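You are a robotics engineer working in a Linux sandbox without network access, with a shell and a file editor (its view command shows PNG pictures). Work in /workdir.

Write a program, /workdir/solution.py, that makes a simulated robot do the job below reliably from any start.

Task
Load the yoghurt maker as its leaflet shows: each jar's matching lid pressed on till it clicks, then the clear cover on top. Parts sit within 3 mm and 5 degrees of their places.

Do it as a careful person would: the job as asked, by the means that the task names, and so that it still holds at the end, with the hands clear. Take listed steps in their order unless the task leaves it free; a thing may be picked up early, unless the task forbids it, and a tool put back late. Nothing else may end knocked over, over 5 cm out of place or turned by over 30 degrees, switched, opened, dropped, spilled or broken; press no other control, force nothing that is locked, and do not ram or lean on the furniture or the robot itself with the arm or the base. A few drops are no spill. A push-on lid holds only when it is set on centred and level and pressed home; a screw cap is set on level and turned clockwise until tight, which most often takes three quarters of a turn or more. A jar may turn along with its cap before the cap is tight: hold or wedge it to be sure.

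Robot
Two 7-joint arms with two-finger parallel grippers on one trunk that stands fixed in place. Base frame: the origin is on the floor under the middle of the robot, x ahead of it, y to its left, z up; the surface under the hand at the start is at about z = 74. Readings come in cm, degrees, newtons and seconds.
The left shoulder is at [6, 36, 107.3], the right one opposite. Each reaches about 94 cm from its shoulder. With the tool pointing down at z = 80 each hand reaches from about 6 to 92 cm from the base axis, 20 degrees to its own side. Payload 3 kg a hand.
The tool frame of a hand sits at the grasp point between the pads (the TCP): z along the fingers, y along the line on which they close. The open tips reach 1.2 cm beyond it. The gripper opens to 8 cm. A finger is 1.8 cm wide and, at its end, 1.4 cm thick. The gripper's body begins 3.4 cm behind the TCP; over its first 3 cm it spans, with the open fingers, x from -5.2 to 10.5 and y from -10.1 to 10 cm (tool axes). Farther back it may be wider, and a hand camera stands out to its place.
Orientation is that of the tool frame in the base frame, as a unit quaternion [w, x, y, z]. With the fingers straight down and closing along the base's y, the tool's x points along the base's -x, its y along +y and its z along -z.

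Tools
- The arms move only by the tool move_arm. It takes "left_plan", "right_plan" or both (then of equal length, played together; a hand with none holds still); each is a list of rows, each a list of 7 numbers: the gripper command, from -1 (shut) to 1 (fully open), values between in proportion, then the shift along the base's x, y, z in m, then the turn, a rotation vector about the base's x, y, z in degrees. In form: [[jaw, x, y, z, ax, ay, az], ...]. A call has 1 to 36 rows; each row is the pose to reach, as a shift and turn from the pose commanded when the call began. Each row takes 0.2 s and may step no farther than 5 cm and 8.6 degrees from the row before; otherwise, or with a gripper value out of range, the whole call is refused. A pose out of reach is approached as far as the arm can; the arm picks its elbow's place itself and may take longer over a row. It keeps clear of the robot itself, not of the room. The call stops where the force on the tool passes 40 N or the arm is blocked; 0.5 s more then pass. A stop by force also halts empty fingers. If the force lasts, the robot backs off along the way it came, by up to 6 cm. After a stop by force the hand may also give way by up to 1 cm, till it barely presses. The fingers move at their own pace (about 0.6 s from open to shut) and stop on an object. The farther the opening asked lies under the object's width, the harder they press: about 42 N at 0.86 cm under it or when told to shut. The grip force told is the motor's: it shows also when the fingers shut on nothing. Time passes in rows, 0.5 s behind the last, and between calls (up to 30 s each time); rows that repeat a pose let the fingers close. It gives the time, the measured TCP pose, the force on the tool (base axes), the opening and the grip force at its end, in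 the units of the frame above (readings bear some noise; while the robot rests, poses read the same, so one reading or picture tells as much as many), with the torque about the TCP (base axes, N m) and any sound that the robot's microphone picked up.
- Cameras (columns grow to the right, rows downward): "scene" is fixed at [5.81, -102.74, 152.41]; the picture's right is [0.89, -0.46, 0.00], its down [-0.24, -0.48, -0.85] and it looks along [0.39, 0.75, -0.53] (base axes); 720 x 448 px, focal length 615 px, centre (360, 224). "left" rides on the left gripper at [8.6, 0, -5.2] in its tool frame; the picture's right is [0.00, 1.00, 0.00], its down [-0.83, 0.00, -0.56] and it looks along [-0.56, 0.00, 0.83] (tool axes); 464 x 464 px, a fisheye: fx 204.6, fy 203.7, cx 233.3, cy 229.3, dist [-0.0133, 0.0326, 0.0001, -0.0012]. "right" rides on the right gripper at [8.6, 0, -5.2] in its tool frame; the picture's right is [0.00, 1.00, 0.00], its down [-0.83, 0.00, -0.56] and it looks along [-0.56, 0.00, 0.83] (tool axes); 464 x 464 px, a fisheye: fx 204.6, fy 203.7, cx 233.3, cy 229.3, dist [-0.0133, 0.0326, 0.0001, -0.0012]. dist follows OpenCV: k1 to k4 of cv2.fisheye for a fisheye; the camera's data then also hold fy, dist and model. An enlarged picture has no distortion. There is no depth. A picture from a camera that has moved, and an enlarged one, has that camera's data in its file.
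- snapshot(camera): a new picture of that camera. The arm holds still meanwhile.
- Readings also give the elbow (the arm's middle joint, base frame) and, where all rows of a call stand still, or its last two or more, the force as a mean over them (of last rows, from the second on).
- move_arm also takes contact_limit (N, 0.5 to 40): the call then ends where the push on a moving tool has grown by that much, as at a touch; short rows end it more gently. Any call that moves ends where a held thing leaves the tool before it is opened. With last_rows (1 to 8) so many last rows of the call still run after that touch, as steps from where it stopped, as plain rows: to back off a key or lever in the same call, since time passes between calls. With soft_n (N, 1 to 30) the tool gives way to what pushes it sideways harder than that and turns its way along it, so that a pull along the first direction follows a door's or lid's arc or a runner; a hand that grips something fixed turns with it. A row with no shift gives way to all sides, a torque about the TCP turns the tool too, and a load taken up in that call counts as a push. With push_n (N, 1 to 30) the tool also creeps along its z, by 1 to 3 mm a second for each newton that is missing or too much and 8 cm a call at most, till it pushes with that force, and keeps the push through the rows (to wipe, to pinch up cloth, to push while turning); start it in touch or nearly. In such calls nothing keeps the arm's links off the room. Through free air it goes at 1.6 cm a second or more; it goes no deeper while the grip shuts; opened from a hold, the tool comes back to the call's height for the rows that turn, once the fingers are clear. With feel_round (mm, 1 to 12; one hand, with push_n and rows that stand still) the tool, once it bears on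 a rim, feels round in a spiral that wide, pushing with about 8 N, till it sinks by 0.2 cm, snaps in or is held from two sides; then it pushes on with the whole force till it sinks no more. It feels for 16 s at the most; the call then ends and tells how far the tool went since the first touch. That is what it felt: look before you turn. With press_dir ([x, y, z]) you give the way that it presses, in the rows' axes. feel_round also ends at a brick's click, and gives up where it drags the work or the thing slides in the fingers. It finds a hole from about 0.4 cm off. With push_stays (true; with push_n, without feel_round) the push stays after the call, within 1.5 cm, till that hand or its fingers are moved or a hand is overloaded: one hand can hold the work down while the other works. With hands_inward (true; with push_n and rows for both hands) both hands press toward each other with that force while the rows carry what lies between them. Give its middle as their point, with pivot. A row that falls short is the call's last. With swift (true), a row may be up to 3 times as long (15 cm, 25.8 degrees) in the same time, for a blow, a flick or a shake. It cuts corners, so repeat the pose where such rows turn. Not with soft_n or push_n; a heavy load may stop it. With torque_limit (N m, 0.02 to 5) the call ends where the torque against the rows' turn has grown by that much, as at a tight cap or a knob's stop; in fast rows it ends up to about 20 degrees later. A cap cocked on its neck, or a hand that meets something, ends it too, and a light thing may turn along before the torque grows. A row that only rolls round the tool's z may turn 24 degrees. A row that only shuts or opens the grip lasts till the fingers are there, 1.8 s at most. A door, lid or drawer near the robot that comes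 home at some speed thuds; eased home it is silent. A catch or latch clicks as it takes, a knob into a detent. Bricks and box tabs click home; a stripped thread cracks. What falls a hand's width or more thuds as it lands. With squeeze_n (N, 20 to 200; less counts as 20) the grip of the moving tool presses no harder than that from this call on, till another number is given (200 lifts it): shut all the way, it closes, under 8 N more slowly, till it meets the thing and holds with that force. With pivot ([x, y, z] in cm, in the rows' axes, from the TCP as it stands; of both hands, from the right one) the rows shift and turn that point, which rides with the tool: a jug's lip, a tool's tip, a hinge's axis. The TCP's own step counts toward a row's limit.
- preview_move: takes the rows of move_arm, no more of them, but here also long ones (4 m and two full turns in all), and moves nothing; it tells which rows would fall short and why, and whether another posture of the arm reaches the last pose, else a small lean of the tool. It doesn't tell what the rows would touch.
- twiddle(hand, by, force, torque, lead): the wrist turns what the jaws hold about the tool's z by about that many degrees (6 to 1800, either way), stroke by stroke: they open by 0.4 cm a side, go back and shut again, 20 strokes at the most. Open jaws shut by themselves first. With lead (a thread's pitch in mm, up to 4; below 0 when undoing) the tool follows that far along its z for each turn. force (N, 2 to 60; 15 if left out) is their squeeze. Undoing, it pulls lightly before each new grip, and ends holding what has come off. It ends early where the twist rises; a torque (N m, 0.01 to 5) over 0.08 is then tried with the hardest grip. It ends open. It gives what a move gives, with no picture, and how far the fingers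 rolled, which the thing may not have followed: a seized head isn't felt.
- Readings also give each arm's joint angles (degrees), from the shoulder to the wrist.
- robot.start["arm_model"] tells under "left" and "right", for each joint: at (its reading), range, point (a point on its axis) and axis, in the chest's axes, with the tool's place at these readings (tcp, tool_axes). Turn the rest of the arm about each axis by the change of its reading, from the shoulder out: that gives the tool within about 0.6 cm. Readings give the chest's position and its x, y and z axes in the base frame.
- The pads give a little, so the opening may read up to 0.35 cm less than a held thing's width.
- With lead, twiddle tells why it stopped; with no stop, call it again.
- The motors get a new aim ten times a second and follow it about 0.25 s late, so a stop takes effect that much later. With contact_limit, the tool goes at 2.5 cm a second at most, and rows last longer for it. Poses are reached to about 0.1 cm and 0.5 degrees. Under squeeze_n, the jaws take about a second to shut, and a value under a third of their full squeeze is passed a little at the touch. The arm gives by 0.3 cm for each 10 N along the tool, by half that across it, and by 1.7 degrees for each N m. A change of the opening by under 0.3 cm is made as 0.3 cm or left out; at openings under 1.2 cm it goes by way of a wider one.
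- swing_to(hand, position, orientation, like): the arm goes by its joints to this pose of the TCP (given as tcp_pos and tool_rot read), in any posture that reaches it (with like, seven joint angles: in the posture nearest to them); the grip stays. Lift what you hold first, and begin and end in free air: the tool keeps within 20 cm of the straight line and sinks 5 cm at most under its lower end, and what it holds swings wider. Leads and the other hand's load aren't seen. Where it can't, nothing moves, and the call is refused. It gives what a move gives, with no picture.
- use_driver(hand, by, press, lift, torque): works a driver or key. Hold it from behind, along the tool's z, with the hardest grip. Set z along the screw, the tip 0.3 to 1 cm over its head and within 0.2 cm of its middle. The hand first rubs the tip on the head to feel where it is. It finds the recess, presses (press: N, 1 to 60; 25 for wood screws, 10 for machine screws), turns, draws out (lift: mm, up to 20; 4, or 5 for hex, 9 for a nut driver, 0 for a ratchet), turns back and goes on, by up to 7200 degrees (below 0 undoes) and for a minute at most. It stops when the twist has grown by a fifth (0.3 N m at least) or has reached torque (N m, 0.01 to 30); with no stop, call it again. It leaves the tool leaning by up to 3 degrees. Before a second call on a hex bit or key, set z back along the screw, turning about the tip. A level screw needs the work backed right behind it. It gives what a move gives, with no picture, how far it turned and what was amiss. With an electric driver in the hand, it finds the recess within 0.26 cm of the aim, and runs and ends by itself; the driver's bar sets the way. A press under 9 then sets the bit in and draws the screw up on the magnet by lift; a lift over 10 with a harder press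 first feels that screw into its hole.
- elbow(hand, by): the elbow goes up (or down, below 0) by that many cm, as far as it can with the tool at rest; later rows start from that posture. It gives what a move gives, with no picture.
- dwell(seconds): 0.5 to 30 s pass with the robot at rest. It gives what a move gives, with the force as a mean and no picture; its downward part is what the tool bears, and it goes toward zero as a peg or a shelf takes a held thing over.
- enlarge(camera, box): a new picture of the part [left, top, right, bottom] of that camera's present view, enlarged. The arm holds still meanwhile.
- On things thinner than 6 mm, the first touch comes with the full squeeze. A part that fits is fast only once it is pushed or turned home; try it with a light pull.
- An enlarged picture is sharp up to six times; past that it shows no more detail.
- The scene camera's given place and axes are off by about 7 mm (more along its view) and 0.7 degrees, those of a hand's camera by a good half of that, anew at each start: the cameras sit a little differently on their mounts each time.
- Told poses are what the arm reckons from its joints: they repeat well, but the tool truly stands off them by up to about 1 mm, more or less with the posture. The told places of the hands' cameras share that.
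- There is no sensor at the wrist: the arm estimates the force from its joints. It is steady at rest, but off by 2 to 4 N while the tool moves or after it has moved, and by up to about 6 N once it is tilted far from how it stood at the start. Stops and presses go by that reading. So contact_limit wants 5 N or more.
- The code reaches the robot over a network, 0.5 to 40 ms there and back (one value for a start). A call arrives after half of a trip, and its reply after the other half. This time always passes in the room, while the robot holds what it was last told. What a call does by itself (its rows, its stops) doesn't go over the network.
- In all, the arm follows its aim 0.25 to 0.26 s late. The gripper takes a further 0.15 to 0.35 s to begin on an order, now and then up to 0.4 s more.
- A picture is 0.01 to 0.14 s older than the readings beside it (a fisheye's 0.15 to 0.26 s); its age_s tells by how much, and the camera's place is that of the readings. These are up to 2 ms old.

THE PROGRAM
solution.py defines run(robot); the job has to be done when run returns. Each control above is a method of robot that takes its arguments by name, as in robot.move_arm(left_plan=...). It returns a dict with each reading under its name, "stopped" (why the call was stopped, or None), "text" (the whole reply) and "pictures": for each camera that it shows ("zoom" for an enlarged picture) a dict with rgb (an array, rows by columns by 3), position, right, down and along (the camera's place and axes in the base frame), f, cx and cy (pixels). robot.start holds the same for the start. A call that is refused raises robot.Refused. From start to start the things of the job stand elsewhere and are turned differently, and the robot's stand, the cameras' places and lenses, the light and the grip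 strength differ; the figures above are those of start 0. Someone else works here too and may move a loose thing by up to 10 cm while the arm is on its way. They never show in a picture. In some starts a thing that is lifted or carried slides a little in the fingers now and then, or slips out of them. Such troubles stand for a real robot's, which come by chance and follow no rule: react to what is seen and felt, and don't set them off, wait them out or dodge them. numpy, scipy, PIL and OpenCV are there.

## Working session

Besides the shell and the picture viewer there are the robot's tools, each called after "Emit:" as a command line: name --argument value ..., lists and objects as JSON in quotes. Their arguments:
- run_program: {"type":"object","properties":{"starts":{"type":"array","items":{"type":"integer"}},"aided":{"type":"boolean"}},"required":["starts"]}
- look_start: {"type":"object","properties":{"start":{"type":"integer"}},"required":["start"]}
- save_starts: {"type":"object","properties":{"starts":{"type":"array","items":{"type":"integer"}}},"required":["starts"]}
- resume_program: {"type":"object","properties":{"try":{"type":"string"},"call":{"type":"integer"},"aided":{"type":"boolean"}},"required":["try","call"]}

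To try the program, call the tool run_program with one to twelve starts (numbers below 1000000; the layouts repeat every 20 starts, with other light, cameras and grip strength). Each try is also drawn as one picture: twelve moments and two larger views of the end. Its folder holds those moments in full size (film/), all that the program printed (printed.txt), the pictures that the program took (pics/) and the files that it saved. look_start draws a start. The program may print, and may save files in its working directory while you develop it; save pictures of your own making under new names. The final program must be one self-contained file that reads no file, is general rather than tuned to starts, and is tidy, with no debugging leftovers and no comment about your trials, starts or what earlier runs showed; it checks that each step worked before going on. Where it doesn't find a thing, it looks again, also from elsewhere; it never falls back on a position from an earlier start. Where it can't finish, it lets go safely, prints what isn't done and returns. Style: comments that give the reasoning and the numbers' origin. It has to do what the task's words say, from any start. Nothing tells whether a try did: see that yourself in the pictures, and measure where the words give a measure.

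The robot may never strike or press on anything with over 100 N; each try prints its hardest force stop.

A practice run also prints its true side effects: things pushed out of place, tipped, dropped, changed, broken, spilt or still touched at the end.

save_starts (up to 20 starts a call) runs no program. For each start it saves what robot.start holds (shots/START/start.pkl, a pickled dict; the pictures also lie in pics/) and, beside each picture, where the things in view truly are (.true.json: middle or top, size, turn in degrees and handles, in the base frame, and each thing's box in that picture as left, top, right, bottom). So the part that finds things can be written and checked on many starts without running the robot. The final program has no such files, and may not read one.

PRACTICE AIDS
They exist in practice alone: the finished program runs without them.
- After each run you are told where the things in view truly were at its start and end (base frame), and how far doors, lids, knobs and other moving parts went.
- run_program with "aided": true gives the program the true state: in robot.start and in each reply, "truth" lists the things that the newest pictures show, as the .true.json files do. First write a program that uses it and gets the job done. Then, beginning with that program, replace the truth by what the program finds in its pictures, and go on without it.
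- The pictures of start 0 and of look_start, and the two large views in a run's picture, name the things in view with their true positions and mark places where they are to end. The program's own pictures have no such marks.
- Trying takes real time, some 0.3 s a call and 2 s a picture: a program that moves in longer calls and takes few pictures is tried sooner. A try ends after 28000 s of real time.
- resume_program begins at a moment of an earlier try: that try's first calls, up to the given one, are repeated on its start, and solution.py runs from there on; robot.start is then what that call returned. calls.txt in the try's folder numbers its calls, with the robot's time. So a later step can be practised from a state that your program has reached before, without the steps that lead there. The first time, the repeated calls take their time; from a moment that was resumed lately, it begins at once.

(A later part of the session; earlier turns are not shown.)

Emit:
run_program --starts '[101,102,104,105,109,111,113,114,103,107,112,118]'

```text
start 101: the program ran to its end; ended at 640 s after 441 calls; force stops 0; side effects: none; picture: runs/019_start101/film.png
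truly, at the start (base frame, cm): yoghurt maker middle [71.8, 6.9, 77.5], turned -81.0 degrees; white yoghurt jar middle [77.1, 43.0, 78.3], turned -156.0 degrees; white yoghurt jar middle [78.5, 26.9, 78.3], turned -81.0 degrees; pink yoghurt jar middle [52.2, 38.3, 78.3], turned 61.0 degrees; pink yoghurt jar middle [68.8, 25.3, 78.3], turned -84.0 degrees; green yoghurt jar middle [74.7, 34.3, 78.3], turned -174.0 degrees; green yoghurt jar middle [51.7, 27.0, 78.3], turned 16.0 degrees; clear cover middle [76.0, -19.0, 79.1], turned -81.0 degrees; white jar lid middle [57.9, -10.1, 75.8], turned -81.0 degrees; white jar lid middle [48.1, 18.4, 75.8], turned -94.0 degrees; pink jar lid middle [59.2, -18.5, 75.8], turned -81.0 degrees; pink jar lid middle [48.4, 6.2, 75.8], turned -107.0 degrees; green jar lid middle [57.9, -32.5, 75.8], turned -15.0 degrees; green jar lid middle [60.0, -0.8, 75.8], turned -167.0 degrees; long wooden board middle [64.9, 5.7, 74.6], turned -81.0 degrees
truly, at the end (base frame, cm): yoghurt maker middle [71.9, 6.9, 77.5], turned -81.0 degrees; white yoghurt jar middle [67.0, 13.6, 80.5], turned 164.0 degrees; white yoghurt jar middle [74.3, 14.9, 80.5], turned -101.0 degrees; pink yoghurt jar middle [75.5, 7.5, 80.5], turned 31.0 degrees; pink yoghurt jar middle [68.1, 6.3, 80.5], turned -75.0 degrees; green yoghurt jar middle [69.4, -1.1, 80.5], turned 116.0 degrees; green yoghurt jar middle [76.7, 0.1, 80.5], turned 15.0 degrees; clear cover middle [71.7, 7.0, 83.1], turned -81.0 degrees; white jar lid middle [67.0, 13.6, 83.2], turned -91.0 degrees; white jar lid middle [74.3, 14.9, 83.2], turned -104.0 degrees; pink jar lid middle [68.1, 6.3, 83.2], turned -51.0 degrees; pink jar lid middle [75.5, 7.5, 83.2], turned -97.0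 degrees; green jar lid middle [69.4, -1.1, 83.2], turned 35.0 degrees; green jar lid middle [76.7, 0.1, 83.2], turned -138.0 degrees
c441 Done: six jars, six clicked lids and the cover.

start 102: the program ran to its end; ended at 638 s after 438 calls; force stops 0; side effects: none; picture: runs/019_start102/film.png
truly, at the start (base frame, cm): yoghurt maker middle [68.0, 5.9, 77.5], turned -78.0 degrees; white yoghurt jar middle [70.6, 41.7, 78.3], turned 178.0 degrees; white yoghurt jar middle [74.9, 29.5, 77.8], turned -67.0 degrees; pink yoghurt jar middle [45.8, 38.6, 78.3], turned 40.0 degrees; pink yoghurt jar middle [57.1, 20.7, 78.3], turned -161.0 degrees; green yoghurt jar middle [62.3, 31.9, 78.3], turned -138.0 degrees; green yoghurt jar middle [47.4, 21.8, 78.3], turned -78.0 degrees; clear cover middle [73.4, -19.8, 79.1], turned -78.0 degrees; white jar lid middle [57.0, -11.6, 75.8], turned 132.0 degrees; white jar lid middle [47.9, -12.6, 75.8], turned 78.0 degrees; pink jar lid middle [60.6, -18.9, 75.8], turned -169.0 degrees; pink jar lid middle [54.1, 5.5, 75.8], turned -171.0 degrees; green jar lid middle [52.6, -32.1, 75.8], turned -105.0 degrees; green jar lid middle [53.1, -3.5, 75.8], turned -78.0 degrees; long wooden board middle [61.1, 4.4, 74.6], turned -78.0 degrees; crank knob middle [85.0, -40.6, 75.7], turned -78.0 degrees
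truly, at the end (base frame, cm): yoghurt maker middle [68.0, 5.9, 77.5], turned -78.0 degrees; white yoghurt jar middle [62.8, 12.4, 80.5], turned 137.0 degrees; white yoghurt jar middle [70.1, 13.9, 80.5], turned -128.0 degrees; pink yoghurt jar middle [64.3, 5.2, 80.5], turned 20.0 degrees; pink yoghurt jar middle [71.6, 6.7, 80.5], turned -122.0 degrees; green yoghurt jar middle [65.9, -2.2, 80.5], turned -138.0 degrees; green yoghurt jar middle [73.2, -0.6, 80.5], turned -87.0 degrees; clear cover middle [68.0, 5.9, 83.1], turned -78.0 degrees; white jar lid middle [62.8, 12.4, 83.2], turned -178.0 degrees; white jar lid middle [70.1, 13.9, 83.2], turned 98.0 degrees; pink jar lid middle [64.3, 5.2, 83.2], turned -129.0 degrees; pink jar lid middle [71.6, 6.7, 83.2], turned 150.0 degrees; green jar lid middle [65.9, -2.2, 83.2], turned -55.0 degrees; green jar lid middle [73.2, -0.6, 83.2], turned -58.0 degrees
c438 Done: six jars, six clicked lids and the cover.

start 104: the program ran to its end; ended at 658 s after 474 calls; force stops 0; side effects: none; picture: runs/019_start104/film.png
truly, at the start (base frame, cm): yoghurt maker middle [73.8, 12.4, 77.5], turned -82.0 degrees; white yoghurt jar middle [65.1, 48.7, 78.3], turned -166.0 degrees; white yoghurt jar middle [76.1, 29.7, 78.3], turned 103.0 degrees; pink yoghurt jar middle [63.0, 39.1, 78.3], turned 175.0 degrees; pink yoghurt jar middle [68.0, 30.5, 78.3], turned -82.0 degrees; green yoghurt jar middle [77.0, 40.4, 78.3], turned -58.0 degrees; green yoghurt jar middle [59.3, 29.2, 78.3], turned -82.0 degrees; clear cover middle [77.4, -13.6, 79.1], turned -82.0 degrees; white jar lid middle [59.4, -4.3, 75.8], turned -82.0 degrees; white jar lid middle [49.8, 24.8, 75.8], turned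 170.0 degrees; pink jar lid middle [54.6, -15.9, 75.8], turned -168.0 degrees; pink jar lid middle [54.4, 12.5, 75.8], turned -163.0 degrees; green jar lid middle [60.1, -26.6, 75.8], turned 46.0 degrees; green jar lid middle [58.3, 4.2, 75.8], turned -82.0 degrees; long wooden board middle [66.8, 11.4, 74.6], turned -82.0 degrees
truly, at the end (base frame, cm): yoghurt maker middle [73.8, 12.4, 77.5], turned -82.0 degrees; white yoghurt jar middle [69.2, 19.3, 80.5], turned 154.0 degrees; white yoghurt jar middle [76.5, 20.3, 80.5], turned 104.0 degrees; pink yoghurt jar middle [70.1, 11.8, 80.5], turned 145.0 degrees; pink yoghurt jar middle [77.5, 12.9, 80.5], turned -103.0 degrees; green yoghurt jar middle [71.1, 4.5, 80.5], turned -58.0 degrees; green yoghurt jar middle [78.5, 5.5, 80.5], turned -122.0 degrees; clear cover middle [73.8, 12.3, 83.1], turned -82.0 degrees; white jar lid middle [69.2, 19.3, 83.2], turned -102.0 degrees; white jar lid middle [76.5, 20.3, 83.2], turned 150.0 degrees; pink jar lid middle [70.1, 11.8, 83.2], turned -148.0 degrees; pink jar lid middle [77.5, 12.9, 83.2], turned -163.0 degrees; green jar lid middle [71.1, 4.5, 83.2], turned 85.0 degrees; green jar lid middle [78.5, 5.5, 83.2], turned -83.0 degrees
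c474 Done: six jars, six clicked lids and the cover.

start 105: the program ran to its end; ended at 699 s after 511 calls; force stops 0; side effects: none; picture: runs/019_start105/film.png
truly, at the start (base frame, cm): yoghurt maker middle [60.4, -5.0, 77.5], turned -96.0 degrees; white yoghurt jar middle [59.2, 26.2, 78.3], turned 6.0 degrees; white yoghurt jar middle [37.9, 0.4, 78.3], turned 94.0 degrees; pink yoghurt jar middle [51.6, 23.7, 78.3], turned -96.0 degrees; pink yoghurt jar middle [59.3, 14.0, 78.3], turned -96.0 degrees; green yoghurt jar middle [69.0, 21.8, 78.3], turned -96.0 degrees; green yoghurt jar middle [41.5, 23.0, 78.3], turned 84.0 degrees; clear cover middle [57.5, -31.0, 79.1], turned -96.0 degrees; white jar lid middle [36.6, -14.5, 75.8], turned -88.0 degrees; white jar lid middle [45.3, 15.5, 75.8], turned -94.0 degrees; pink jar lid middle [42.9, -24.6, 75.8], turned 27.0 degrees; pink jar lid middle [46.5, 0.7, 75.8], turned 44.0 degrees; green jar lid middle [42.0, -37.6, 75.8], turned -82.0 degrees; green jar lid middle [45.6, -9.7, 75.8], turned -50.0 degrees; long wooden board middle [53.5, -4.2, 74.6], turned -96.0 degrees; red napkin middle [76.5, -38.4, 76.5], its own corners [[82.2, -29.8, 74.2], [74.6, -35.3, 74.1], [73.9, -49.5, 74.1], [82.3, -35.1, 74.1]], 17% lying open
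truly, at the end (base frame, cm): yoghurt maker middle [60.5, -5.0, 77.5], turned -96.0 degrees; white yoghurt jar middle [65.0, 2.0, 80.5], turned -44.0 degrees; white yoghurt jar middle [57.6, 2.9, 80.5], turned 105.0 degrees; pink yoghurt jar middle [64.2, -5.4, 80.5], turned -116.0 degrees; pink yoghurt jar middle [56.7, -4.5, 80.5], turned -45.0 degrees; green yoghurt jar middle [63.3, -12.9, 80.5], turned -166.0 degrees; green yoghurt jar middle [55.9, -12.1, 80.5], turned 43.0 degrees; clear cover middle [60.4, -4.9, 83.1], turned -97.0 degrees; white jar lid middle [57.6, 2.9, 83.2], turned -67.0 degrees; white jar lid middle [65.0, 2.0, 83.2], turned -103.0 degrees; pink jar lid middle [56.7, -4.5, 83.2], turned 48.0 degrees; pink jar lid middle [64.2, -5.4, 83.2], turned 24.0 degrees; green jar lid middle [55.9, -12.1, 83.2], turned -43.0 degrees; green jar lid middle [63.3, -12.9, 83.2], turned -29.0 degrees; crank knob middle [62.0, -54.4, 75.7], turned -96.0 degrees
c71 Looking again: the pink jar isn't where it was
c511 Done: six jars, six clicked lids and the cover.

start 109: the program ran to its end; ended at 821 s after 570 calls; force stops 0; side effects: none; picture: runs/019_start109/film.png
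truly, at the start (base frame, cm): yoghurt maker middle [63.6, -9.8, 77.5], turned -94.0 degrees; white yoghurt jar middle [44.3, 21.4, 78.3], turned -36.0 degrees; white yoghurt jar middle [72.9, 6.7, 78.3], turned 179.0 degrees; pink yoghurt jar middle [56.9, 22.1, 78.3], turned -93.0 degrees; pink yoghurt jar middle [61.4, 13.6, 78.3], turned -152.0 degrees; green yoghurt jar middle [71.2, 17.3, 78.3], turned -94.0 degrees; green yoghurt jar middle [50.2, 11.0, 78.3], turned -34.0 degrees; clear cover middle [61.7, -35.9, 79.1], turned -94.0 degrees; white jar lid middle [46.1, -23.0, 75.8], turned -94.0 degrees; white jar lid middle [41.3, 8.7, 75.8], turned 149.0 degrees; pink jar lid middle [41.8, -31.6, 75.8], turned -71.0 degrees; pink jar lid middle [41.6, -1.2, 75.8], turned 142.0 degrees; green jar lid middle [40.7, -42.1, 75.8], turned -47.0 degrees; green jar lid middle [42.5, -14.4, 75.8], turned 99.0 degrees; long wooden board middle [56.6, -9.2, 74.6], turned -94.0 degrees
truly, at the end (base frame, cm): yoghurt maker middle [63.7, -9.7, 77.5], turned -94.0 degrees; white yoghurt jar middle [60.5, -2.0, 80.5], turned -56.0 degrees; white yoghurt jar middle [68.0, -2.5, 80.5], turned -171.0 degrees; pink yoghurt jar middle [59.9, -9.4, 80.5], turned -113.0 degrees; pink yoghurt jar middle [67.4, -9.9, 80.5], turned -174.0 degrees; green yoghurt jar middle [59.3, -16.9, 80.5], turned -124.0 degrees; green yoghurt jar middle [66.9, -17.5, 80.5], turned -44.0 degrees; clear cover middle [63.7, -9.7, 83.1], turned -94.0 degrees; white jar lid middle [60.5, -2.0, 83.2], turned -84.0 degrees; white jar lid middle [68.0, -2.5, 83.2], turned 117.0 degrees; pink jar lid middle [59.9, -9.4, 83.2], turned -51.0 degrees; pink jar lid middle [67.4, -9.9, 83.2],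 turned 132.0 degrees; green jar lid middle [59.3, -16.9, 83.2], turned -7.0 degrees; green jar lid middle [66.9, -17.5, 83.2], turned 100.0 degrees
c131 Looking again: the pink jar isn't where it was
c570 Done: six jars, six clicked lids and the cover.

start 111: the program ran to its end; ended at 689 s after 493 calls; force stops 0; side effects: none; picture: runs/019_start111/film.png
truly, at the start (base frame, cm): yoghurt maker middle [73.7, -3.5, 77.5], turned -93.0 degrees; white yoghurt jar middle [68.0, 32.0, 78.3], turned 5.0 degrees; white yoghurt jar middle [62.5, 17.3, 78.3], turned -74.0 degrees; pink yoghurt jar middle [71.6, 23.3, 78.3], turned -123.0 degrees; pink yoghurt jar middle [83.3, 13.8, 78.3], turned -165.0 degrees; green yoghurt jar middle [80.6, 23.7, 78.3], turned -93.0 degrees; green yoghurt jar middle [53.7, 19.3, 78.3], turned -153.0 degrees; clear cover middle [72.5, -29.7, 79.1], turned -93.0 degrees; white jar lid middle [59.7, -20.6, 75.8], turned -146.0 degrees; white jar lid middle [57.8, 8.3, 75.8], turned -93.0 degrees; pink jar lid middle [49.4, -26.5, 75.8], turned 16.0 degrees; pink jar lid middle [57.4, -0.2, 75.8], turned -93.0 degrees; green jar lid middle [50.9, -36.7, 75.8], turned -17.0 degrees; green jar lid middle [60.8, -9.8, 75.8], turned -1.0 degrees; long wooden board middle [66.7, -3.2, 74.6], turned -93.0 degrees
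truly, at the end (base frame, cm): yoghurt maker middle [73.8, -3.5, 77.5], turned -93.0 degrees; white yoghurt jar middle [70.4, 4.2, 80.5], turned 16.0 degrees; white yoghurt jar middle [77.8, 3.8, 80.5], turned -153.0 degrees; pink yoghurt jar middle [77.5, -3.6, 80.5], turned -153.0 degrees; pink yoghurt jar middle [69.9, -3.3, 80.5], turned 145.0 degrees; green yoghurt jar middle [69.6, -10.7, 80.5], turned -123.0 degrees; green yoghurt jar middle [77.1, -11.2, 80.5], turned -152.0 degrees; clear cover middle [73.7, -3.5, 83.1], turned -93.0 degrees; white jar lid middle [70.4, 4.2, 83.2], turned -116.0 degrees; white jar lid middle [77.8, 3.8, 83.2], turned -102.0 degrees; pink jar lid middle [69.9, -3.3, 83.2], turned 27.0 degrees; pink jar lid middle [77.5, -3.6, 83.2], turned -73.0 degrees; green jar lid middle [69.6, -10.7, 83.2], turned 72.0 degrees; green jar lid middle [77.1, -11.2, 83.2], turned 39.0 degrees
c153 Looking again: the white jar isn't where it was
c493 Done: six jars, six clicked lids and the cover.

start 113: the program ran to its end; ended at 710 s after 518 calls; force stops 0; side effects: none; picture: runs/019_start113/film.png
truly, at the start (base frame, cm): yoghurt maker middle [58.3, 7.5, 77.5], turned -89.0 degrees; white yoghurt jar middle [37.7, 34.4, 78.3], turned -135.0 degrees; white yoghurt jar middle [65.6, 26.3, 78.3], turned -155.0 degrees; pink yoghurt jar middle [53.4, 39.1, 78.3], turned -114.0 degrees; pink yoghurt jar middle [54.6, 26.1, 78.3], turned -89.0 degrees; green yoghurt jar middle [63.2, 35.1, 78.3], turned -89.0 degrees; green yoghurt jar middle [43.5, 22.3, 78.3], turned 1.0 degrees; clear cover middle [59.0, -18.7, 79.1], turned -89.0 degrees; white jar lid middle [42.2, -7.5, 75.8], turned -89.0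 degrees; white jar lid middle [34.9, 19.3, 75.8], turned 145.0 degrees; pink jar lid middle [38.1, -17.3, 75.8], turned 94.0 degrees; pink jar lid middle [35.0, 10.1, 75.8], turned 101.0 degrees; green jar lid middle [46.9, -24.3, 75.8], turned 101.0 degrees; green jar lid middle [42.0, 1.0, 75.8], turned -89.0 degrees; long wooden board middle [51.3, 7.3, 74.6], turned -89.0 degrees; green tea glass middle [84.4, 42.2, 78.3], turned -89.0 degrees
truly, at the end (base frame, cm): yoghurt maker middle [58.3, 7.5, 77.5], turned -89.0 degrees; white yoghurt jar middle [54.4, 15.0, 80.5], turned 175.0 degrees; white yoghurt jar middle [61.9, 15.2, 80.5], turned -174.0 degrees; pink yoghurt jar middle [54.5, 7.4, 80.5], turned -124.0 degrees; pink yoghurt jar middle [62.1, 7.7, 80.5], turned -107.0 degrees; green yoghurt jar middle [54.7, 0.0, 80.5], turned -128.0 degrees; green yoghurt jar middle [62.3, 0.2, 80.5], turned -9.0 degrees; clear cover middle [58.4, 7.6, 83.1], turned -88.0 degrees; white jar lid middle [61.9, 15.2, 83.2], turned -79.0 degrees; white jar lid middle [54.4, 15.0, 83.2], turned 134.0 degrees; pink jar lid middle [54.5, 7.4, 83.2], turned 115.0 degrees; pink jar lid middle [62.1, 7.7, 83.2], turned 82.0 degrees; green jar lid middle [54.7, 0.0, 83.2], turned 131.0 degrees; green jar lid middle [62.3, 0.2, 83.2], turned -80.0 degrees; crank knob middle [66.6, -41.3, 75.7], turned -89.0 degrees
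c101 Looking again: the green jar isn't where it was
c518 Done: six jars, six clicked lids and the cover.

start 114: the program ran to its end; ended at 806 s after 588 calls; force stops 0; side effects: none; picture: runs/019_start114/film.png
truly, at the start (base frame, cm): yoghurt maker middle [63.6, 8.7, 77.5], turned -86.0 degrees; white yoghurt jar middle [56.7, 40.8, 78.3], turned 20.0 degrees; white yoghurt jar middle [70.8, 29.1, 78.3], turned -115.0 degrees; pink yoghurt jar middle [45.9, 42.1, 78.3], turned -2.0 degrees; pink yoghurt jar middle [59.0, 29.8, 78.3], turned -40.0 degrees; green yoghurt jar middle [67.5, 36.5, 78.3], turned -86.0 degrees; green yoghurt jar middle [40.2, 27.0, 78.3], turned -180.0 degrees; clear cover middle [65.2, -17.4, 79.1], turned -86.0 degrees; white jar lid middle [42.3, -7.1, 75.8], turned -10.0 degrees; white jar lid middle [42.8, 19.2, 75.8], turned 142.0 degrees; pink jar lid middle [51.4, -12.7, 75.8], turned -47.0 degrees; pink jar lid middle [41.0, 8.8, 75.8], turned -81.0 degrees; green jar lid middle [46.1, -29.0, 75.8], turned -49.0 degrees; green jar lid middle [47.5, 1.7, 75.8], turned -86.0 degrees; long wooden board middle [56.6, 8.3, 74.6], turned -86.0 degrees; red napkin middle [85.1, -21.5, 76.5], its own corners [[89.2, -12.0, 74.2], [82.6, -18.8, 74.1], [84.6, -32.9, 74.1], [90.2, -17.2, 74.1]], 17% lying open
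truly, at the end (base frame, cm): yoghurt maker middle [63.7, 8.7, 77.5], turned -86.0 degrees; white yoghurt jar middle [59.5, 16.0, 80.5], turned 30.0 degrees; white yoghurt jar middle [67.0, 16.5, 80.5], turned -134.0 degrees; pink yoghurt jar middle [59.9, 8.5, 80.5], turned -1.0 degrees; pink yoghurt jar middle [67.4, 9.0, 80.5], turned -40.0 degrees; green yoghurt jar middle [67.8, 1.5, 80.5], turned -137.0 degrees; green yoghurt jar middle [60.3, 1.1, 80.5], turned -162.0 degrees; clear cover middle [63.6, 8.8, 83.1], turned -86.0 degrees; white jar lid middle [67.0, 16.5, 83.2], turned 10.0 degrees; white jar lid middle [59.5, 16.0, 83.2], turned 162.0 degrees; pink jar lid middle [59.9, 8.5, 83.2], turned -16.0 degrees; pink jar lid middle [67.4, 9.0, 83.2], turned -70.0 degrees; green jar lid middle [60.3, 1.1, 83.2], turned -49.0 degrees; green jar lid middle [67.8, 1.5, 83.2], turned -76.0 degrees
c102 Looking again: stopped in row 4 (left hand): the held thing left the tool; the commanded pose is now the measured one
c275 Looking again: stopped in row 4 (left hand): the held thing left the tool; the commanded pose is now the measured one
c588 Done: six jars, six clicked lids and the cover.

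start 103: the program ran to its end; ended at 753 s after 498 calls; force stops 0; side effects: none; picture: runs/019_start103/film.png
truly, at the start (base frame, cm): yoghurt maker middle [70.7, -0.1, 77.5], turned 7.0 degrees; white yoghurt jar middle [64.3, 34.1, 78.3], turned 16.0 degrees; white yoghurt jar middle [82.2, 18.3, 77.4], turned 90.0 degrees; pink yoghurt jar middle [54.9, 33.6, 78.3], turned -6.0 degrees; pink yoghurt jar middle [66.4, 15.6, 78.3], turned 164.0 degrees; green yoghurt jar middle [72.3, 30.4, 78.3], turned -85.0 degrees; green yoghurt jar middle [49.0, 3.7, 78.3], turned 38.0 degrees; clear cover middle [71.0, -23.6, 79.1], turned -85.0 degrees; white jar lid middle [53.6, -13.2, 75.8], turned -85.0 degrees; white jar lid middle [45.2, 11.9, 75.8], turned -159.0 degrees; pink jar lid middle [50.2, -23.1, 75.8], turned -145.0 degrees; pink jar lid middle [45.5, 26.1, 75.8], turned 65.0 degrees; green jar lid middle [49.3, -37.0, 75.5], turned -137.0 degrees; green jar lid middle [50.0, -4.5, 75.8], turned -94.0 degrees; long wooden board middle [61.9, 2.0, 74.6], turned -85.0 degrees; crank knob middle [79.7, -45.7, 75.7], turned -85.0 degrees
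truly, at the end (base frame, cm): yoghurt maker middle [70.7, -0.1, 77.5], turned 7.0 degrees; white yoghurt jar middle [63.6, -4.7, 80.5], turned 16.0 degrees; white yoghurt jar middle [62.8, 2.9, 80.5], turned 23.0 degrees; pink yoghurt jar middle [70.2, 3.7, 80.5], turned -56.0 degrees; pink yoghurt jar middle [71.0, -3.7, 80.5], turned 154.0 degrees; green yoghurt jar middle [77.6, 4.6, 80.5], turned -135.0 degrees; green yoghurt jar middle [78.5, -2.9, 80.5], turned 58.0 degrees; clear cover middle [70.7, 0.0, 83.1], turned 7.0 degrees; white jar lid middle [62.8, 2.9, 83.2], turned -76.0 degrees; white jar lid middle [63.6, -4.7, 83.2], turned -169.0 degrees; pink jar lid middle [70.2, 3.7, 83.2], turned -125.0 degrees; pink jar lid middle [71.0, -3.7, 83.2], turned 45.0 degrees; green jar lid middle [77.6, 4.6, 83.2], turned 7.0 degrees; green jar lid middle [78.5, -2.9, 83.2], turned -94.0 degrees
c498 Done: six jars, six clicked lids and the cover.

start 107: the program ran to its end; ended at 676 s after 468 calls; force stops 0; side effects: none; picture: runs/019_start107/film.png
truly, at the start (base frame, cm): yoghurt maker middle [72.0, -4.1, 77.5], turned -95.0 degrees; white yoghurt jar middle [71.4, 32.9, 78.3], turned 103.0 degrees; white yoghurt jar middle [89.6, 14.5, 76.5], turned 90.0 degrees; pink yoghurt jar middle [62.5, 28.3, 78.3], turned 101.0 degrees; pink yoghurt jar middle [65.3, 15.4, 78.3], turned 71.0 degrees; green yoghurt jar middle [72.9, 22.9, 78.3], turned -39.0 degrees; green yoghurt jar middle [51.8, 20.5, 78.3], turned 117.0 degrees; clear cover middle [69.9, -30.2, 79.1], turned -95.0 degrees; white jar lid middle [48.6, -19.2, 75.8], turned 121.0 degrees; white jar lid middle [53.8, 8.6, 75.8], turned -177.0 degrees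; pink jar lid middle [56.5, -8.1, 75.8], turned 92.0 degrees; pink jar lid middle [57.4, 0.8, 75.8], turned 81.0 degrees; green jar lid middle [45.9, -33.5, 75.8], turned 34.0 degrees; green jar lid middle [48.6, -7.6, 75.8], turned 85.0 degrees; long wooden board middle [65.0, -3.5, 74.6], turned -95.0 degrees
truly, at the end (base frame, cm): yoghurt maker middle [72.1, -4.1, 77.5], turned -95.0 degrees; white yoghurt jar middle [76.4, 3.1, 80.5], turned 52.0 degrees; white yoghurt jar middle [69.0, 3.7, 80.5], turned 100.0 degrees; pink yoghurt jar middle [68.3, -3.8, 80.5], turned 100.0 degrees; pink yoghurt jar middle [75.8, -4.4, 80.5], turned 51.0 degrees; green yoghurt jar middle [67.7, -11.2, 80.5], turned -71.0 degrees; green yoghurt jar middle [75.2, -11.9, 80.5], turned 117.0 degrees; clear cover middle [72.0, -4.1, 83.1], turned -95.0 degrees; white jar lid middle [69.0, 3.7, 83.2], turned 131.0 degrees; white jar lid middle [76.4, 3.1, 83.2], turned 151.0 degrees; pink jar lid middle [75.8, -4.4, 83.2], turned 102.0 degrees; pink jar lid middle [68.3, -3.8, 83.2], turned 60.0 degrees; green jar lid middle [67.7, -11.2, 83.2], turned 64.0 degrees; green jar lid middle [75.2, -11.9, 83.2], turned 85.0 degrees
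c468 Done: six jars, six clicked lids and the cover.

start 112: the program ran to its end; ended at 806 s after 535 calls; force stops 0; side effects: none; picture: runs/019_start112/film.png
truly, at the start (base frame, cm): yoghurt maker middle [67.7, -2.4, 77.5], turned -102.0 degrees; white yoghurt jar middle [71.3, 33.6, 78.3], turned 40.0 degrees; white yoghurt jar middle [86.7, 12.3, 76.5], turned 85.0 degrees; pink yoghurt jar middle [52.0, 30.1, 78.3], turned -20.0 degrees; pink yoghurt jar middle [52.7, 22.5, 78.3], turned 66.0 degrees; green yoghurt jar middle [81.8, 23.0, 78.3], turned -41.0 degrees; green yoghurt jar middle [69.0, 19.3, 78.3], turned 80.0 degrees; clear cover middle [62.2, -28.0, 79.1], turned -102.0 degrees; white jar lid middle [48.6, -13.1, 75.8], turned -102.0 degrees; white jar lid middle [47.9, 13.9, 75.8], turned 43.0 degrees; pink jar lid middle [44.1, -23.5, 75.8], turned 106.0 degrees; pink jar lid middle [47.6, 5.4, 75.8], turned 170.0 degrees; green jar lid middle [38.3, -35.5, 75.6], turned -179.0 degrees; green jar lid middle [52.6, -4.9, 75.8], turned 71.0 degrees; long wooden board middle [60.9, -0.9, 74.6], turned -102.0 degrees
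truly, at the end (base frame, cm): yoghurt maker middle [67.8, -2.3, 77.5], turned -102.0 degrees; white yoghurt jar middle [73.0, 4.3, 80.5], turned -20.0 degrees; white yoghurt jar middle [65.7, 5.8, 80.5], turned -50.0 degrees; pink yoghurt jar middle [64.1, -1.5, 80.5], turned -50.0 degrees; pink yoghurt jar middle [71.4, -3.1, 80.5], turned 8.0 degrees; green yoghurt jar middle [69.8, -10.4, 80.5], turned -100.0 degrees; green yoghurt jar middle [62.5, -8.8, 80.5], turned 41.0 degrees; clear cover middle [67.7, -2.3, 83.1], turned -102.0 degrees; white jar lid middle [65.7, 5.8, 83.2], turned -83.0 degrees; white jar lid middle [73.0, 4.3, 83.2], turned 6.0 degrees; pink jar lid middle [64.1, -1.5, 83.2], turned 116.0 degrees; pink jar lid middle [71.4, -3.1, 83.2], turned 161.0 degrees; green jar lid middle [62.5, -8.8, 83.2], turned 161.0 degrees; green jar lid middle [69.8, -10.4, 83.2], turned 100.0 degrees; crank knob middle [64.3, -51.8, 75.7], turned -102.0 degrees
c76 Looking again: stopped in row 4 (left hand): the held thing left the tool; the commanded pose is now the measured one
c535 Done: six jars, six clicked lids and the cover.

start 118: the program ran to its end; ended at 790 s after 541 calls; force stops 0; side effects: none; picture: runs/019_start118/film.png
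truly, at the start (base frame, cm): yoghurt maker middle [53.5, 12.4, 77.5], turned -90.0 degrees; white yoghurt jar middle [51.9, 46.1, 78.3], turned -8.0 degrees; white yoghurt jar middle [58.8, 30.1, 78.3], turned -83.0 degrees; pink yoghurt jar middle [36.7, 37.6, 78.3], turned 63.0 degrees; pink yoghurt jar middle [47.4, 30.7, 78.3], turned -145.0 degrees; green yoghurt jar middle [67.9, 35.1, 76.6], turned -88.0 degrees; green yoghurt jar middle [35.2, 28.6, 78.3], turned -171.0 degrees; clear cover middle [58.9, -15.1, 79.1], turned -83.0 degrees; white jar lid middle [34.6, -5.1, 75.8], turned 15.0 degrees; white jar lid middle [33.9, 20.1, 75.8], turned 128.0 degrees; pink jar lid middle [37.2, -15.0, 75.8], turned 142.0 degrees; pink jar lid middle [38.9, 11.3, 75.8], turned -83.0 degrees; green jar lid middle [38.5, -24.2, 75.8], turned 141.0 degrees; green jar lid middle [40.0, 2.8, 75.8], turned -83.0 degrees; long wooden board middle [48.6, 10.0, 74.6], turned -83.0 degrees; green tea glass middle [78.1, 48.0, 78.3], turned -83.0 degrees
truly, at the end (base frame, cm): yoghurt maker middle [53.5, 12.4, 77.5], turned -90.0 degrees; white yoghurt jar middle [49.8, 20.0, 80.5], turned -38.0 degrees; white yoghurt jar middle [57.4, 20.0, 80.5], turned -120.0 degrees; pink yoghurt jar middle [49.8, 12.4, 80.5], turned -88.0 degrees; pink yoghurt jar middle [57.3, 12.4, 80.5], turned -155.0 degrees; green yoghurt jar middle [49.8, 5.0, 80.5], turned -28.0 degrees; green yoghurt jar middle [57.3, 4.9, 80.5], turned 88.0 degrees; clear cover middle [53.5, 12.5, 83.1], turned -90.0 degrees; white jar lid middle [57.4, 20.0, 83.2], turned 35.0 degrees; white jar lid middle [49.8, 20.0, 83.2], turned 128.0 degrees; pink jar lid middle [57.3, 12.4, 83.2], turned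 171.0 degrees; pink jar lid middle [49.8, 12.4, 83.2], turned -110.0 degrees; green jar lid middle [49.8, 5.0, 83.2], turned 161.0 degrees; green jar lid middle [57.3, 4.9, 83.2], turned -63.0 degrees; crank knob middle [68.7, -36.8, 75.7], turned -83.0 degrees
c101 Looking again: the white jar isn't where it was
c541 Done: six jars, six clicked lids and the cover.
```

```bash
cd /workdir && cp solution.py dev/sol_019.py && cp -r src dev/src_019 && grep -n "PRINT" -B6 -A12 runs/019_start114/log.txt | cut -c1-260 | head -70
```

```text
24-c94 p24 t125   standing <white jar [56.75 40.75 75.2 ] lean 0.0 yaw 0.0 s0.61>
25-c94 p24 t125 look_closely <white jar [56.75 40.75 75.2 ] lean 0.0 yaw 0.0 s0.61>
26-c95 p24 t125 confirmed <carry left white jar [56.75 40.75 79.4 ] [20.  5.  0.] -> [66.9  16.44 81.65] [-50.   5.   0.] c0.5>
27-c99 p25 t131   standing <white jar [56.75 40.76 75.2 ] lean 0.0 yaw 0.0 s0.63>
28-c101 p25 t137 take <hold <white jar [0.32 0.01 4.15] lean 174.8 yaw -160.0 s0.61> gap 5.21 F32.3>
29-c102 p25 t138   reply move_arm stopped in row 4 (left hand): the held thing left the tool; the commanded pose is now the  []
30:c102 p25 t138 PRINT Looking again: stopped in row 4 (left hand): the held thing left the tool; the commanded pose is now the measured one
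31-c129 p32 t163   untwist right [ -3.  10.  17. 113.   0.  70.  14.] [ 10.  10.   3. 113.   2.  70.  12.] [-0.02  0.05 -0.02]
32-c141 p35 t176   untwist right [ 20. -27. -19. 132.  -9.  73.   5.] [ -3. -25.   0. 133.  -0.  72.  -3.] [-0.04 -0.04  0.01]
33-c150 p37 t188   untwist left [ 23. -27. -22. 132. -10.  74.   6.] [ -3. -25.  -0. 132.  -0.  73.  -3.] [ 0.03  0.01 -0.01]
34-c154 p38 t193   untwist right [23. 42. 18. 70. -5. 79. 39.] [32. 41.  5. 70.  4. 79. 35.] [ 0.02 -0.01  0.01]
35-c157 p39 t196 fit_maker <maker [63.6   8.7  75.25] lean 0.0 yaw -86.5 s0.82>
36-c157 p39 t196 find_cover <cover [ 65.22 -17.44  75.2 ] lean 0.0 yaw 93.5 s0.60>
37-c157 p39 t196 take_stock None [<cover [ 65.22 -17.44  75.2 ] lean 0.0 yaw 93.5 s0.60>, <white jar [56.68 40.77 75.2 ] lean 0.0 yaw 0.0 s0.53>, <white lid [42.89 19.07 75.2 ] lean 0.0 yaw 0.0 s0.76>, <green lid [47.56  1.7  75.2 ] lean 0.0 yaw 0.0 s0.75>, <p
38-c160 p39 t213   untwist right [ 22. -27. -21. 132. -10.  73.   6.] [ -3. -25.  -0. 132.   0.  73.  -3.] [-0.01  0.02  0.01]
39-c161 p39 t213 confirmed <carry left white jar [70.78 29.15 79.4 ] [-30.   5.   0.] -> [66.88 16.42 81.65] [-50.   5.   0.] c0.5>
40-c167 p41 t218   standing <white jar [70.81 29.08 75.2 ] lean 0.0 yaw 0.0 s0.57>
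41-c167 p41 t218 look_closely <white jar [70.81 29.08 75.2 ] lean 0.0 yaw 0.0 s0.57>
42-c168 p41 t218 confirmed <carry left white jar [70.81 29.08 79.4 ] [-30.   5.   0.] -> [66.88 16.42 81.65] [-50.   5.   0.] c0.5>
--
88-c267 p65 t363   standing <green jar [40.27 27.01 75.2 ] lean 0.0 yaw 0.0 s0.64>
89-c267 p65 t363 look_closely <green jar [40.27 27.01 75.2 ] lean 0.0 yaw 0.0 s0.64>
90-c268 p65 t363 confirmed <carry left green jar [40.27 27.01 79.4 ] [-10.  -5.   0.] -> [60.37  0.99 81.65] [-50.  -5.   0.] c1.9>
91-c272 p66 t369   standing <green jar [40.29 27.01 75.2 ] lean 0.0 yaw 0.0 s0.63>
92-c274 p66 t374 take <hold <green jar [-0.35 -0.01  4.23] lean 175.2 yaw 169.6 s0.64> gap 5.11 F32.0>
93-c275 p66 t376   reply move_arm stopped in row 4 (left hand): the held thing left the tool; the commanded pose is now the  []
94:c275 p66 t376 PRINT Looking again: stopped in row 4 (left hand): the held thing left the tool; the commanded pose is now the measured one
95-c304 p74 t402   untwist right [  9.  32.  18.  87. -12.  68. -11.] [ 23.  30.   0.  88.  -2.  67. -16.] [ 0.03 -0.04 -0.02]
96-c313 p76 t413   untwist right [ 28. -28. -26. 132. -13.  74.   8.] [ -3. -25.  -0. 132.  -0.  72.  -2.] [-0.01  0.02 -0.04]
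97-c322 p78 t424   untwist left [ 19. -26. -18. 132.  -8.  73.   5.] [ -2. -25.  -0. 132.   0.  73.  -2.] [0.02 0.01 0.  ]
98-c326 p79 t430   untwist right [23. 42. 18. 70. -5. 79. 39.] [32. 41.  5. 70.  4. 79. 35.] [ 0.01 -0.05  0.04]
99-c329 p80 t432 fit_maker <maker [63.62  8.73 75.25] lean 0.0 yaw -86.4 s0.91>
100-c329 p80 t432 find_cover <cover [ 65.21 -17.44  75.2 ] lean 0.0 yaw 93.5 s0.58>
101-c329 p80 t432 take_stock None [<cover [ 65.21 -17.44  75.2 ] lean 0.0 yaw 93.5 s0.58>, <white lid [42.92 19.1  75.2 ] lean 0.0 yaw 0.0 s0.76>, <green lid [47.58  1.7  75.2 ] lean 0.0 yaw 0.0 s0.75>, <pink lid [ 51.45 -12.67  75.2 ] lean 0.0 yaw 0.0 s0.74>,
102-c332 p80 t445   untwist right [ 22. -27. -21. 132. -10.  74.   6.] [ -2. -25.  -0. 132.  -0.  73.  -2.] [-0.02  0.02  0.  ]
103-c333 p80 t445 confirmed <carry left green jar [40.39 27.2  79.4 ] [-70.  -5.   0.] -> [60.35  1.01 81.65] [-50.  -5.   0.] c2.4>
104-c339 p82 t450   standing <green jar [40.4  27.17 75.2 ] lean 0.0 yaw 0.0 s0.60>
105-c339 p82 t450 look_closely <green jar [40.4  27.17 75.2 ] lean 0.0 yaw 0.0 s0.60>
106-c340 p82 t450 confirmed <carry left green jar [40.4  27.17 79.4 ] [-70.  -5.   0.] -> [60.35  1.01 81.65] [-50.  -5.   0.] c2.4>
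--
223-c573 p132 t783 aim <cover [63.65  8.7  79.25] lean 0.0 yaw 93.6 s0.00>
224-c577 p132 t793   reply move_arm stopped in row 19 (right hand): the force on the tool changed by as much as was asked; the []
225-c577 p132 t793 lower None <cover [63.64  8.72 79.14] lean 0.0 yaw 93.6 s0.62> [63.58  8.77 86.18] 2.74
226-c585 p134 t799 fit_maker <maker [63.59  8.64 75.25] lean 0.0 yaw -86.3 s0.89>
227-c585 p134 t799   refine <cover [63.68  8.74 79.17] lean 1.0 yaw -86.7 s0.52> [63.57  8.69 86.27]
228-c588 p134 t806   untwist right [ 16. -26. -16. 132.  -7.  73.   4.] [ -3. -25.   0. 132.  -0.  73.  -3.] [ 0.01 -0.01 -0.04]
229:c588 p134 t806 PRINT Done: six jars, six clicked lids and the cover.
230-c588 p134 t806 cpu 48.47 elbow 42.58
```

```bash
cd /workdir && for r in runs/019_*; do echo $r $(grep cpu $r/log.txt); grep "fit_maker" $r/log.txt | sed 's/.* s\([0-9.]*\)>.*/\1/' | tr '\n' ' '; echo; done; grep -c feel_in runs/019_*/log.txt | tr '\n' ' '; cat dev/dr.py; cat dev/t33.py; cat dev/t30.py; cat dev/cases.py; cat dev/t28.py
```

```text
runs/019_start101 c441 p101 t640 cpu 42.27 elbow 43.29
0.74 0.91 0.76 0.85 0.89 0.52 0.35 0.33 0.83 
runs/019_start102 c438 p100 t638 cpu 49.26 elbow 44.20
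0.65 0.82 0.82 0.85 0.72 0.57 0.40 0.45 0.88 
runs/019_start103 c498 p113 t753 cpu 76.28 elbow 44.39
0.70 0.99 0.94 0.86 0.98 0.92 0.55 1.00 0.70 
runs/019_start104 c474 p108 t658 cpu 30.50 elbow 43.22
0.74 0.89 0.92 0.97 0.87 0.72 0.55 0.27 0.50 0.99 0.92 
runs/019_start105 c511 p117 t699 cpu 42.39 elbow 45.71
0.69 0.86 0.91 0.97 0.97 0.94 0.48 0.38 0.48 0.88 
runs/019_start107 c468 p105 t676 cpu 48.12 elbow 39.81
0.74 0.90 0.88 0.83 0.89 0.68 0.52 0.97 0.85 
runs/019_start109 c570 p134 t821 cpu 95.28 elbow 45.82
0.66 0.84 0.85 0.87 0.91 0.78 0.97 0.55 1.00 0.89 
runs/019_start111 c493 p116 t689 cpu 39.42 elbow 40.70
0.75 0.99 0.95 0.86 0.86 0.83 0.89 0.60 0.50 0.93 
runs/019_start112 c535 p122 t806 cpu 84.25 elbow 44.80
0.71 0.84 0.93 0.86 0.92 0.93 0.58 0.42 0.96 0.93 
runs/019_start113 c518 p118 t710 cpu 39.28 elbow 42.07
0.64 0.71 0.82 0.89 0.75 0.89 0.57 0.42 0.90 0.82 
runs/019_start114 c588 p134 t806 cpu 48.47 elbow 42.58
0.67 0.78 0.82 0.72 0.89 0.67 0.28 0.91 0.32 1.00 0.89 
runs/019_start118 c541 p122 t790 cpu 67.32 elbow 40.20
0.71 0.73 0.81 0.79 0.70 0.86 0.45 0.47 0.73 0.77 
runs/019_start101/log.txt:0 runs/019_start102/log.txt:0 runs/019_start103/log.txt:0 runs/019_start104/log.txt:0 runs/019_start105/log.txt:0 runs/019_start107/log.txt:0 runs/019_start109/log.txt:0 runs/019_start111/log.txt:0 runs/019_start112/log.txt:0 runs/019_start113/log.txt:0 runs/019_start114/log.txt:0 runs/019_start118/log.txt:0 # list of drops: where the hand was, what moved
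import sys,re,glob
for f in sorted(glob.glob(f'/workdir/runs/{sys.argv[1]}*/log.txt')):
    L=open(f).read().split('\n'); print('==',f.split('/')[-2])
    for i,l in enumerate(L):
        if 'DROP' in l or ('PRINT' in l and 'left the tool' in l):
            c=int(l.split()[0][1:]); last={}
            for m in L[max(0,i-12):i]:
                g=re.match(r'c(\d+) .*TRUTH (.*?) \[(.*)\] \S+ (\d+)',m)
                if g and int(g[1])>=c-2: last[g[2]+str(round(float(g[3].split(',')[0])/4))+str(round(float(g[3].split(',')[1])/4))]=f"{g[2][0]}{g[2].split()[-1][0]}[{' '.join(f'{float(x):.1f}' for x in g[3].split(','))}]t{g[4]}"
            print('  ',' '.join(l.split()[:2]),l[-9:],' '.join(last.values()))
# how many fallen poses can be gripped at all
from t30 import *
import lib
src=open('src/70_plan.py').read()
for lim in (0.2,0.45,0.65):
    exec(src.replace('< 0.2)',f'< {lim})').replace('100 * rot','30 * rot'),lib.__dict__); rng=np.random.default_rng(1); res={}
    j,b=job_of(2); j.loose.remove(b)
    for n in range(150):
        order=sorted(range(6),key=lambda w:-well_floor(j.maker,w)[0]); k=rng.integers(6); w=order[rng.integers(k,6)]; j.placed={('jar',x) for x in order[:k]}
        lean,off,z=[(20,.7,81.3),(48,1.2,81.3),(60,1.,81.15),(0,3,82.3)][rng.integers(4)]; az=about_z(rng.uniform(0,360)); r=az@turn([0,lean,0])
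        m=well_floor(j.maker,w)*[1,1,0]+az@[off,0,z]; t=Thing('jar',m-3.1*r[:,2],r,j.colours[w])
        surf=t.at(np.array([about_z(a)@[2.6,0,h] for a in range(0,360,30) for h in(3,4.6,6.2)]))
        if any(distance(o,surf).min()<-.05 for o in j.load()): continue
        res.setdefault(lean,[]).append(np.isfinite(lib.Grips(t,j.arms,j.things()).cost).any())
    print(lim,{k:f'{sum(v)}/{len(v)}' for k,v in sorted(res.items())})
from lib import *
from cases import *
class Rb: start=pickle.load(open('shots/0/start.pkl','rb'))
def eul(r): y,p,q=Rotation.from_matrix(r@DOWN).as_euler('ZYX',degrees=True); return f'{y:.0f}/{-p:.0f}/{q:.0f}'
def job_of(i):
    run=CASES[i][0]; c,th=pickle.load(open(f'runs/{run}/cal.pkl','rb')); j=Job(Rb); j.maker,j.board,j.leaflet=[Thing(*t) for t in th]
    b,loose,mk,j.placed,j.colours=pickle.load(open(f'/tmp/case{i}.pkl','rb')); j.maker=Thing(**mk); j.loose=[Thing(**x) for x in loose]
    j.confirmed=lambda cs:cs[0]
    return j,min(j.loose,key=lambda x:np.linalg.norm(x.pos-b['pos']))
def show(c): return f"{c.part.name} {c.arm.side[0]} {eul(c.pick[1])}>{eul(c.put[1])} to {c.goal.middle} lean {c.goal.lean:.0f} c{c.cost:.0f}"
if __name__=='__main__':
  for i in range(9):
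    j,b=job_of(i)
    if i==7: r=b.rot@turn([180,0,0]); b.pos=b.middle-.65*r[:,2]; b.rot=r
    for pl in j.open_places():
        if j.goal(*pl).name==b.name:
            cs=j.plan(b,pl,j.arms); print(i,pl,show(cs[0]) if cs else None)
  j,b=job_of(7); j.loose.remove(b); cv=[t for t in j.loose if t.kind=='cover'][0]; tilts=np.arange(-180,180,5)
  for name,spot in(('board',np.array([55,15,75.2])),('cover',cv.at([7,4,COVER_H])),('cover',cv.at([7,-4,COVER_H]))):
    for lean in (180,90,80,65,0):
        ok=np.zeros(72,bool)
        for yaw in range(0,360,45):
            r=about_z(yaw)@turn([0,lean,0]); a=np.radians(lean); t=Thing('lid',spot+UP*(2.8*np.sin(a)+.65*abs(np.cos(a)))-.65*r[:,2],r)
            ok|=np.isfinite(Grips(t,j.arms,j.things()).cost).any((0,2))
        print(name,lean,tilts[ok])
# run, first picture of the survey, kind, colour, true middle, true tilt
CASES=[('017_start21',80,'jar','pink',[67.9,5.1,81.1],48),('017_start24',20,'jar','green',[79.3,4.7,81.1],60),('017_start25',135,'jar','green',[56.3,-12.9,81.3],48),
('017_start26',28,'jar','pink',[79.9,11.1,81.4],22),('017_start29',32,'jar','green',[59.1,-4.7,82.3],0),('017_start31',44,'jar','pink',[69.9,-4.0,81.2],58),
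('017_start35',70,'jar','green',[81.4,-2.7,81.2],18),('017_start22',117,'lid','pink',[74.6,3.2,82.1],105),('017_start21',26,'jar','pink',[70.3,14.3,82.3],0),
('017_start24',128,'jar','pink',[66.2,34.8,78.3],180)]
# replay the search of a survey: the known things are what the log's take_stock had right, plus the load
from lib import *
from cases import *
import re
def state(run,p):
    """true jars/lids/cover as last logged before picture p+14"""
    L=open(f'runs/{run}/log.txt').read().split('\n'); ts=[l for l in L if 'take_stock' in l and int(l.split()[1][1:])>p][0]
    return int(ts.split()[1][1:])
class FakeJob(Job):
    def __init__(s,V,p,F,cols): 
        s.maker,s.board,s.leaflet=F; s.V,s.p=V,p; s.colours=cols; s.loose=[]; s.placed=set(); s.clicked=set(); s.hold=None
    def tour(s,st,*a):
        n=2*len(st); r=s.V[s.p:min(s.p+n,s.end)]; s.p+=n; s.more=st is ELSEWHERE; return r
_h=hunt
def hunt(*a):
    r=_h(*a); 
    if r: print(f'     hunt {r.kind} n{len(a[1])} {r.middle} lean {r.lean:.0f} s{r.score:.2f}')
    return r
find_parts.__globals__['hunt']=hunt
for i in eval(sys.argv[1]):
    run,p,k,c,m,t=CASES[i]; V,_,F=load_run(run); j=FakeJob(V,p,F,read_leaflet(F[2],V[:10])); j.end=state(run,p); t0=time.time()
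    print(i,run,c,k,m,t); j.survey(); b=min([x for x in j.loose if x.kind==k] or j.loose,key=lambda x:np.linalg.norm(x.middle-m))
    print(f'   -> {b.name} off {np.linalg.norm(b.middle-m):.1f} lean {b.lean:.0f} s{b.score:.2f}',len(j.placed),'placed; missing',j.missing(),'again',j.more,f'{time.time()-t0:.0f}s')
    others=[x for x in j.things() if x is not b]; pickle.dump((b.__dict__,[x.__dict__ for x in j.loose],j.maker.__dict__,j.placed,j.colours),open(f'/tmp/case{i}.pkl','wb'))
```

```bash
cd /workdir && grep -n "fit_maker\|aim \|lower\|measure\|take \|PRINT" runs/019_start104/log.txt | cut -c1-230 | sed -n 20,75p | grep -v " lid "; grep "fit_maker" runs/019_start1{01,14,05,02}/log.txt | grep "s0.[234]" | cut -c1-160
```

```text
55:c155 p39 t214 aim <green jar [71.06  4.45 77.49] lean 0.0 yaw 0.0 s0.00>
57:c159 p39 t225 lower None <green jar [71.21  4.48 77.45] lean 0.4 yaw 0.2 s0.65> [71.25  4.47 81.56] 5.12
64:c176 p43 t245 take <hold <pink jar [0.74 0.02 4.06] lean 170.1 yaw -170.0 s0.66> gap 5.15 F29.2>
65:c179 p44 t250 measure None <pink jar [0.71 0.05 4.03] lean 170.5 yaw -170.0 s0.64> <pink jar [70.08 11.85 87.17] lean 0.8 yaw -29.6 s0.64> 5.15
66:c180 p45 t250 fit_maker <maker [73.74 12.45 75.29] lean 0.0 yaw -81.8 s0.72>
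67:c180 p45 t250 aim <pink jar [70.02 11.92 77.49] lean 0.0 yaw 0.0 s0.00>
69:c184 p45 t261 lower None <pink jar [70.05 11.86 77.47] lean 0.7 yaw -29.6 s0.64> [70.02 11.81 81.56] 5.15
76:c201 p49 t281 take <hold <white jar [-0.01  0.    4.14] lean 180.0 yaw -169.8 s0.61> gap 5.18 F29.1>
77:c204 p50 t285 measure None <white jar [ 0.01 -0.02  4.05] lean 179.8 yaw -169.9 s0.56> <white jar [69.02 19.25 87.14] lean 0.0 yaw -39.8 s0.56> 5.18
78:c205 p51 t285 fit_maker <maker [73.75 12.45 75.29] lean 0.0 yaw -82.0 s0.55>
79:c205 p51 t285 aim <white jar [69.   19.36 77.49] lean 0.0 yaw 0.0 s0.00>
81:c209 p51 t296 lower None <white jar [69.12 19.32 77.49] lean 0.0 yaw -39.8 s0.56> [69.13 19.33 81.54] 5.18
190:c423 p97 t592 take <hold <cover [ 3.17 -0.02  6.46] lean 154.9 yaw 108.2 s0.71> gap 2.74 F29.0>
193:c426 p98 t597 measure None <cover [ 3.19 -0.14  6.52] lean 155.3 yaw 108.2 s0.62> <cover [73.92 12.29 86.66] lean 0.2 yaw 98.0 s0.62> 2.74
194:c427 p99 t597 fit_maker <maker [73.77 12.39 75.29] lean 0.0 yaw -82.0 s0.27>
195:c427 p99 t597 aim <cover [73.77 12.39 79.29] lean 0.0 yaw 98.0 s0.00>
197:c431 p99 t606 lower None <cover [73.76 12.44 79.15] lean 0.3 yaw 97.9 s0.62> [73.88 12.63 86.41] 2.74
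198:c439 p101 t613 fit_maker <maker [73.71 12.38 75.29] lean 0.0 yaw -82.2 s0.50>
209:c456 p104 t635 take <hold <cover [-0.03 -0.01  7.01] lean 179.9 yaw -119.9 s0.55> gap 2.74 F29.2>
212:c459 p105 t638 measure None <cover [ 0.02 -0.08  7.01] lean 178.9 yaw -120.0 s0.70> <cover [73.71 12.32 86.81] lean 1.1 yaw -82.1 s0.70> 2.74
213:c460 p106 t638 fit_maker <maker [73.76 12.37 75.29] lean 0.0 yaw -82.0 s0.99>
214:c460 p106 t638 aim <cover [73.76 12.37 79.29] lean 0.0 yaw -82.2 s0.00>
216:c464 p106 t648 lower None <cover [73.85 12.32 79.16] lean 0.1 yaw -82.1 s0.70> [73.77 12.39 86.17] 2.74
217:c472 p108 t654 fit_maker <maker [73.74 12.36 75.29] lean 0.0 yaw -82.1 s0.92>
219:c474 p108 t658 PRINT Done: six jars, six clicked lids and the cover.
runs/019_start101/log.txt:c203 p51 t298 fit_maker <maker [71.77  6.8  75.22] lean 0.0 yaw -80.7 s0.35>
runs/019_start101/log.txt:c427 p99 t619 fit_maker <maker [71.77  6.96 75.22] lean 0.0 yaw -80.7 s0.33>
runs/019_start114/log.txt:c253 p62 t344 fit_maker <maker [63.65  8.71 75.25] lean 0.0 yaw -86.5 s0.28>
runs/019_start114/log.txt:c350 p85 t467 fit_maker <maker [63.6   8.69 75.25] lean 0.0 yaw -86.4 s0.32>
runs/019_start105/log.txt:c250 p62 t336 fit_maker <maker [60.46 -4.95 75.22] lean 0.0 yaw -96.4 s0.48>
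runs/019_start105/log.txt:c275 p68 t372 fit_maker <maker [60.49 -4.98 75.22] lean 0.0 yaw -96.4 s0.38>
runs/019_start105/log.txt:c497 p115 t678 fit_maker <maker [60.46 -5.   75.22] lean 0.0 yaw -96.5 s0.48>
runs/019_start102/log.txt:c204 p51 t304 fit_maker <maker [68.08  5.95 75.29] lean 0.0 yaw -78.0 s0.40>
runs/019_start102/log.txt:c423 p98 t616 fit_maker <maker [67.95  5.91 75.29] lean 0.0 yaw -78.2 s0.45>
```

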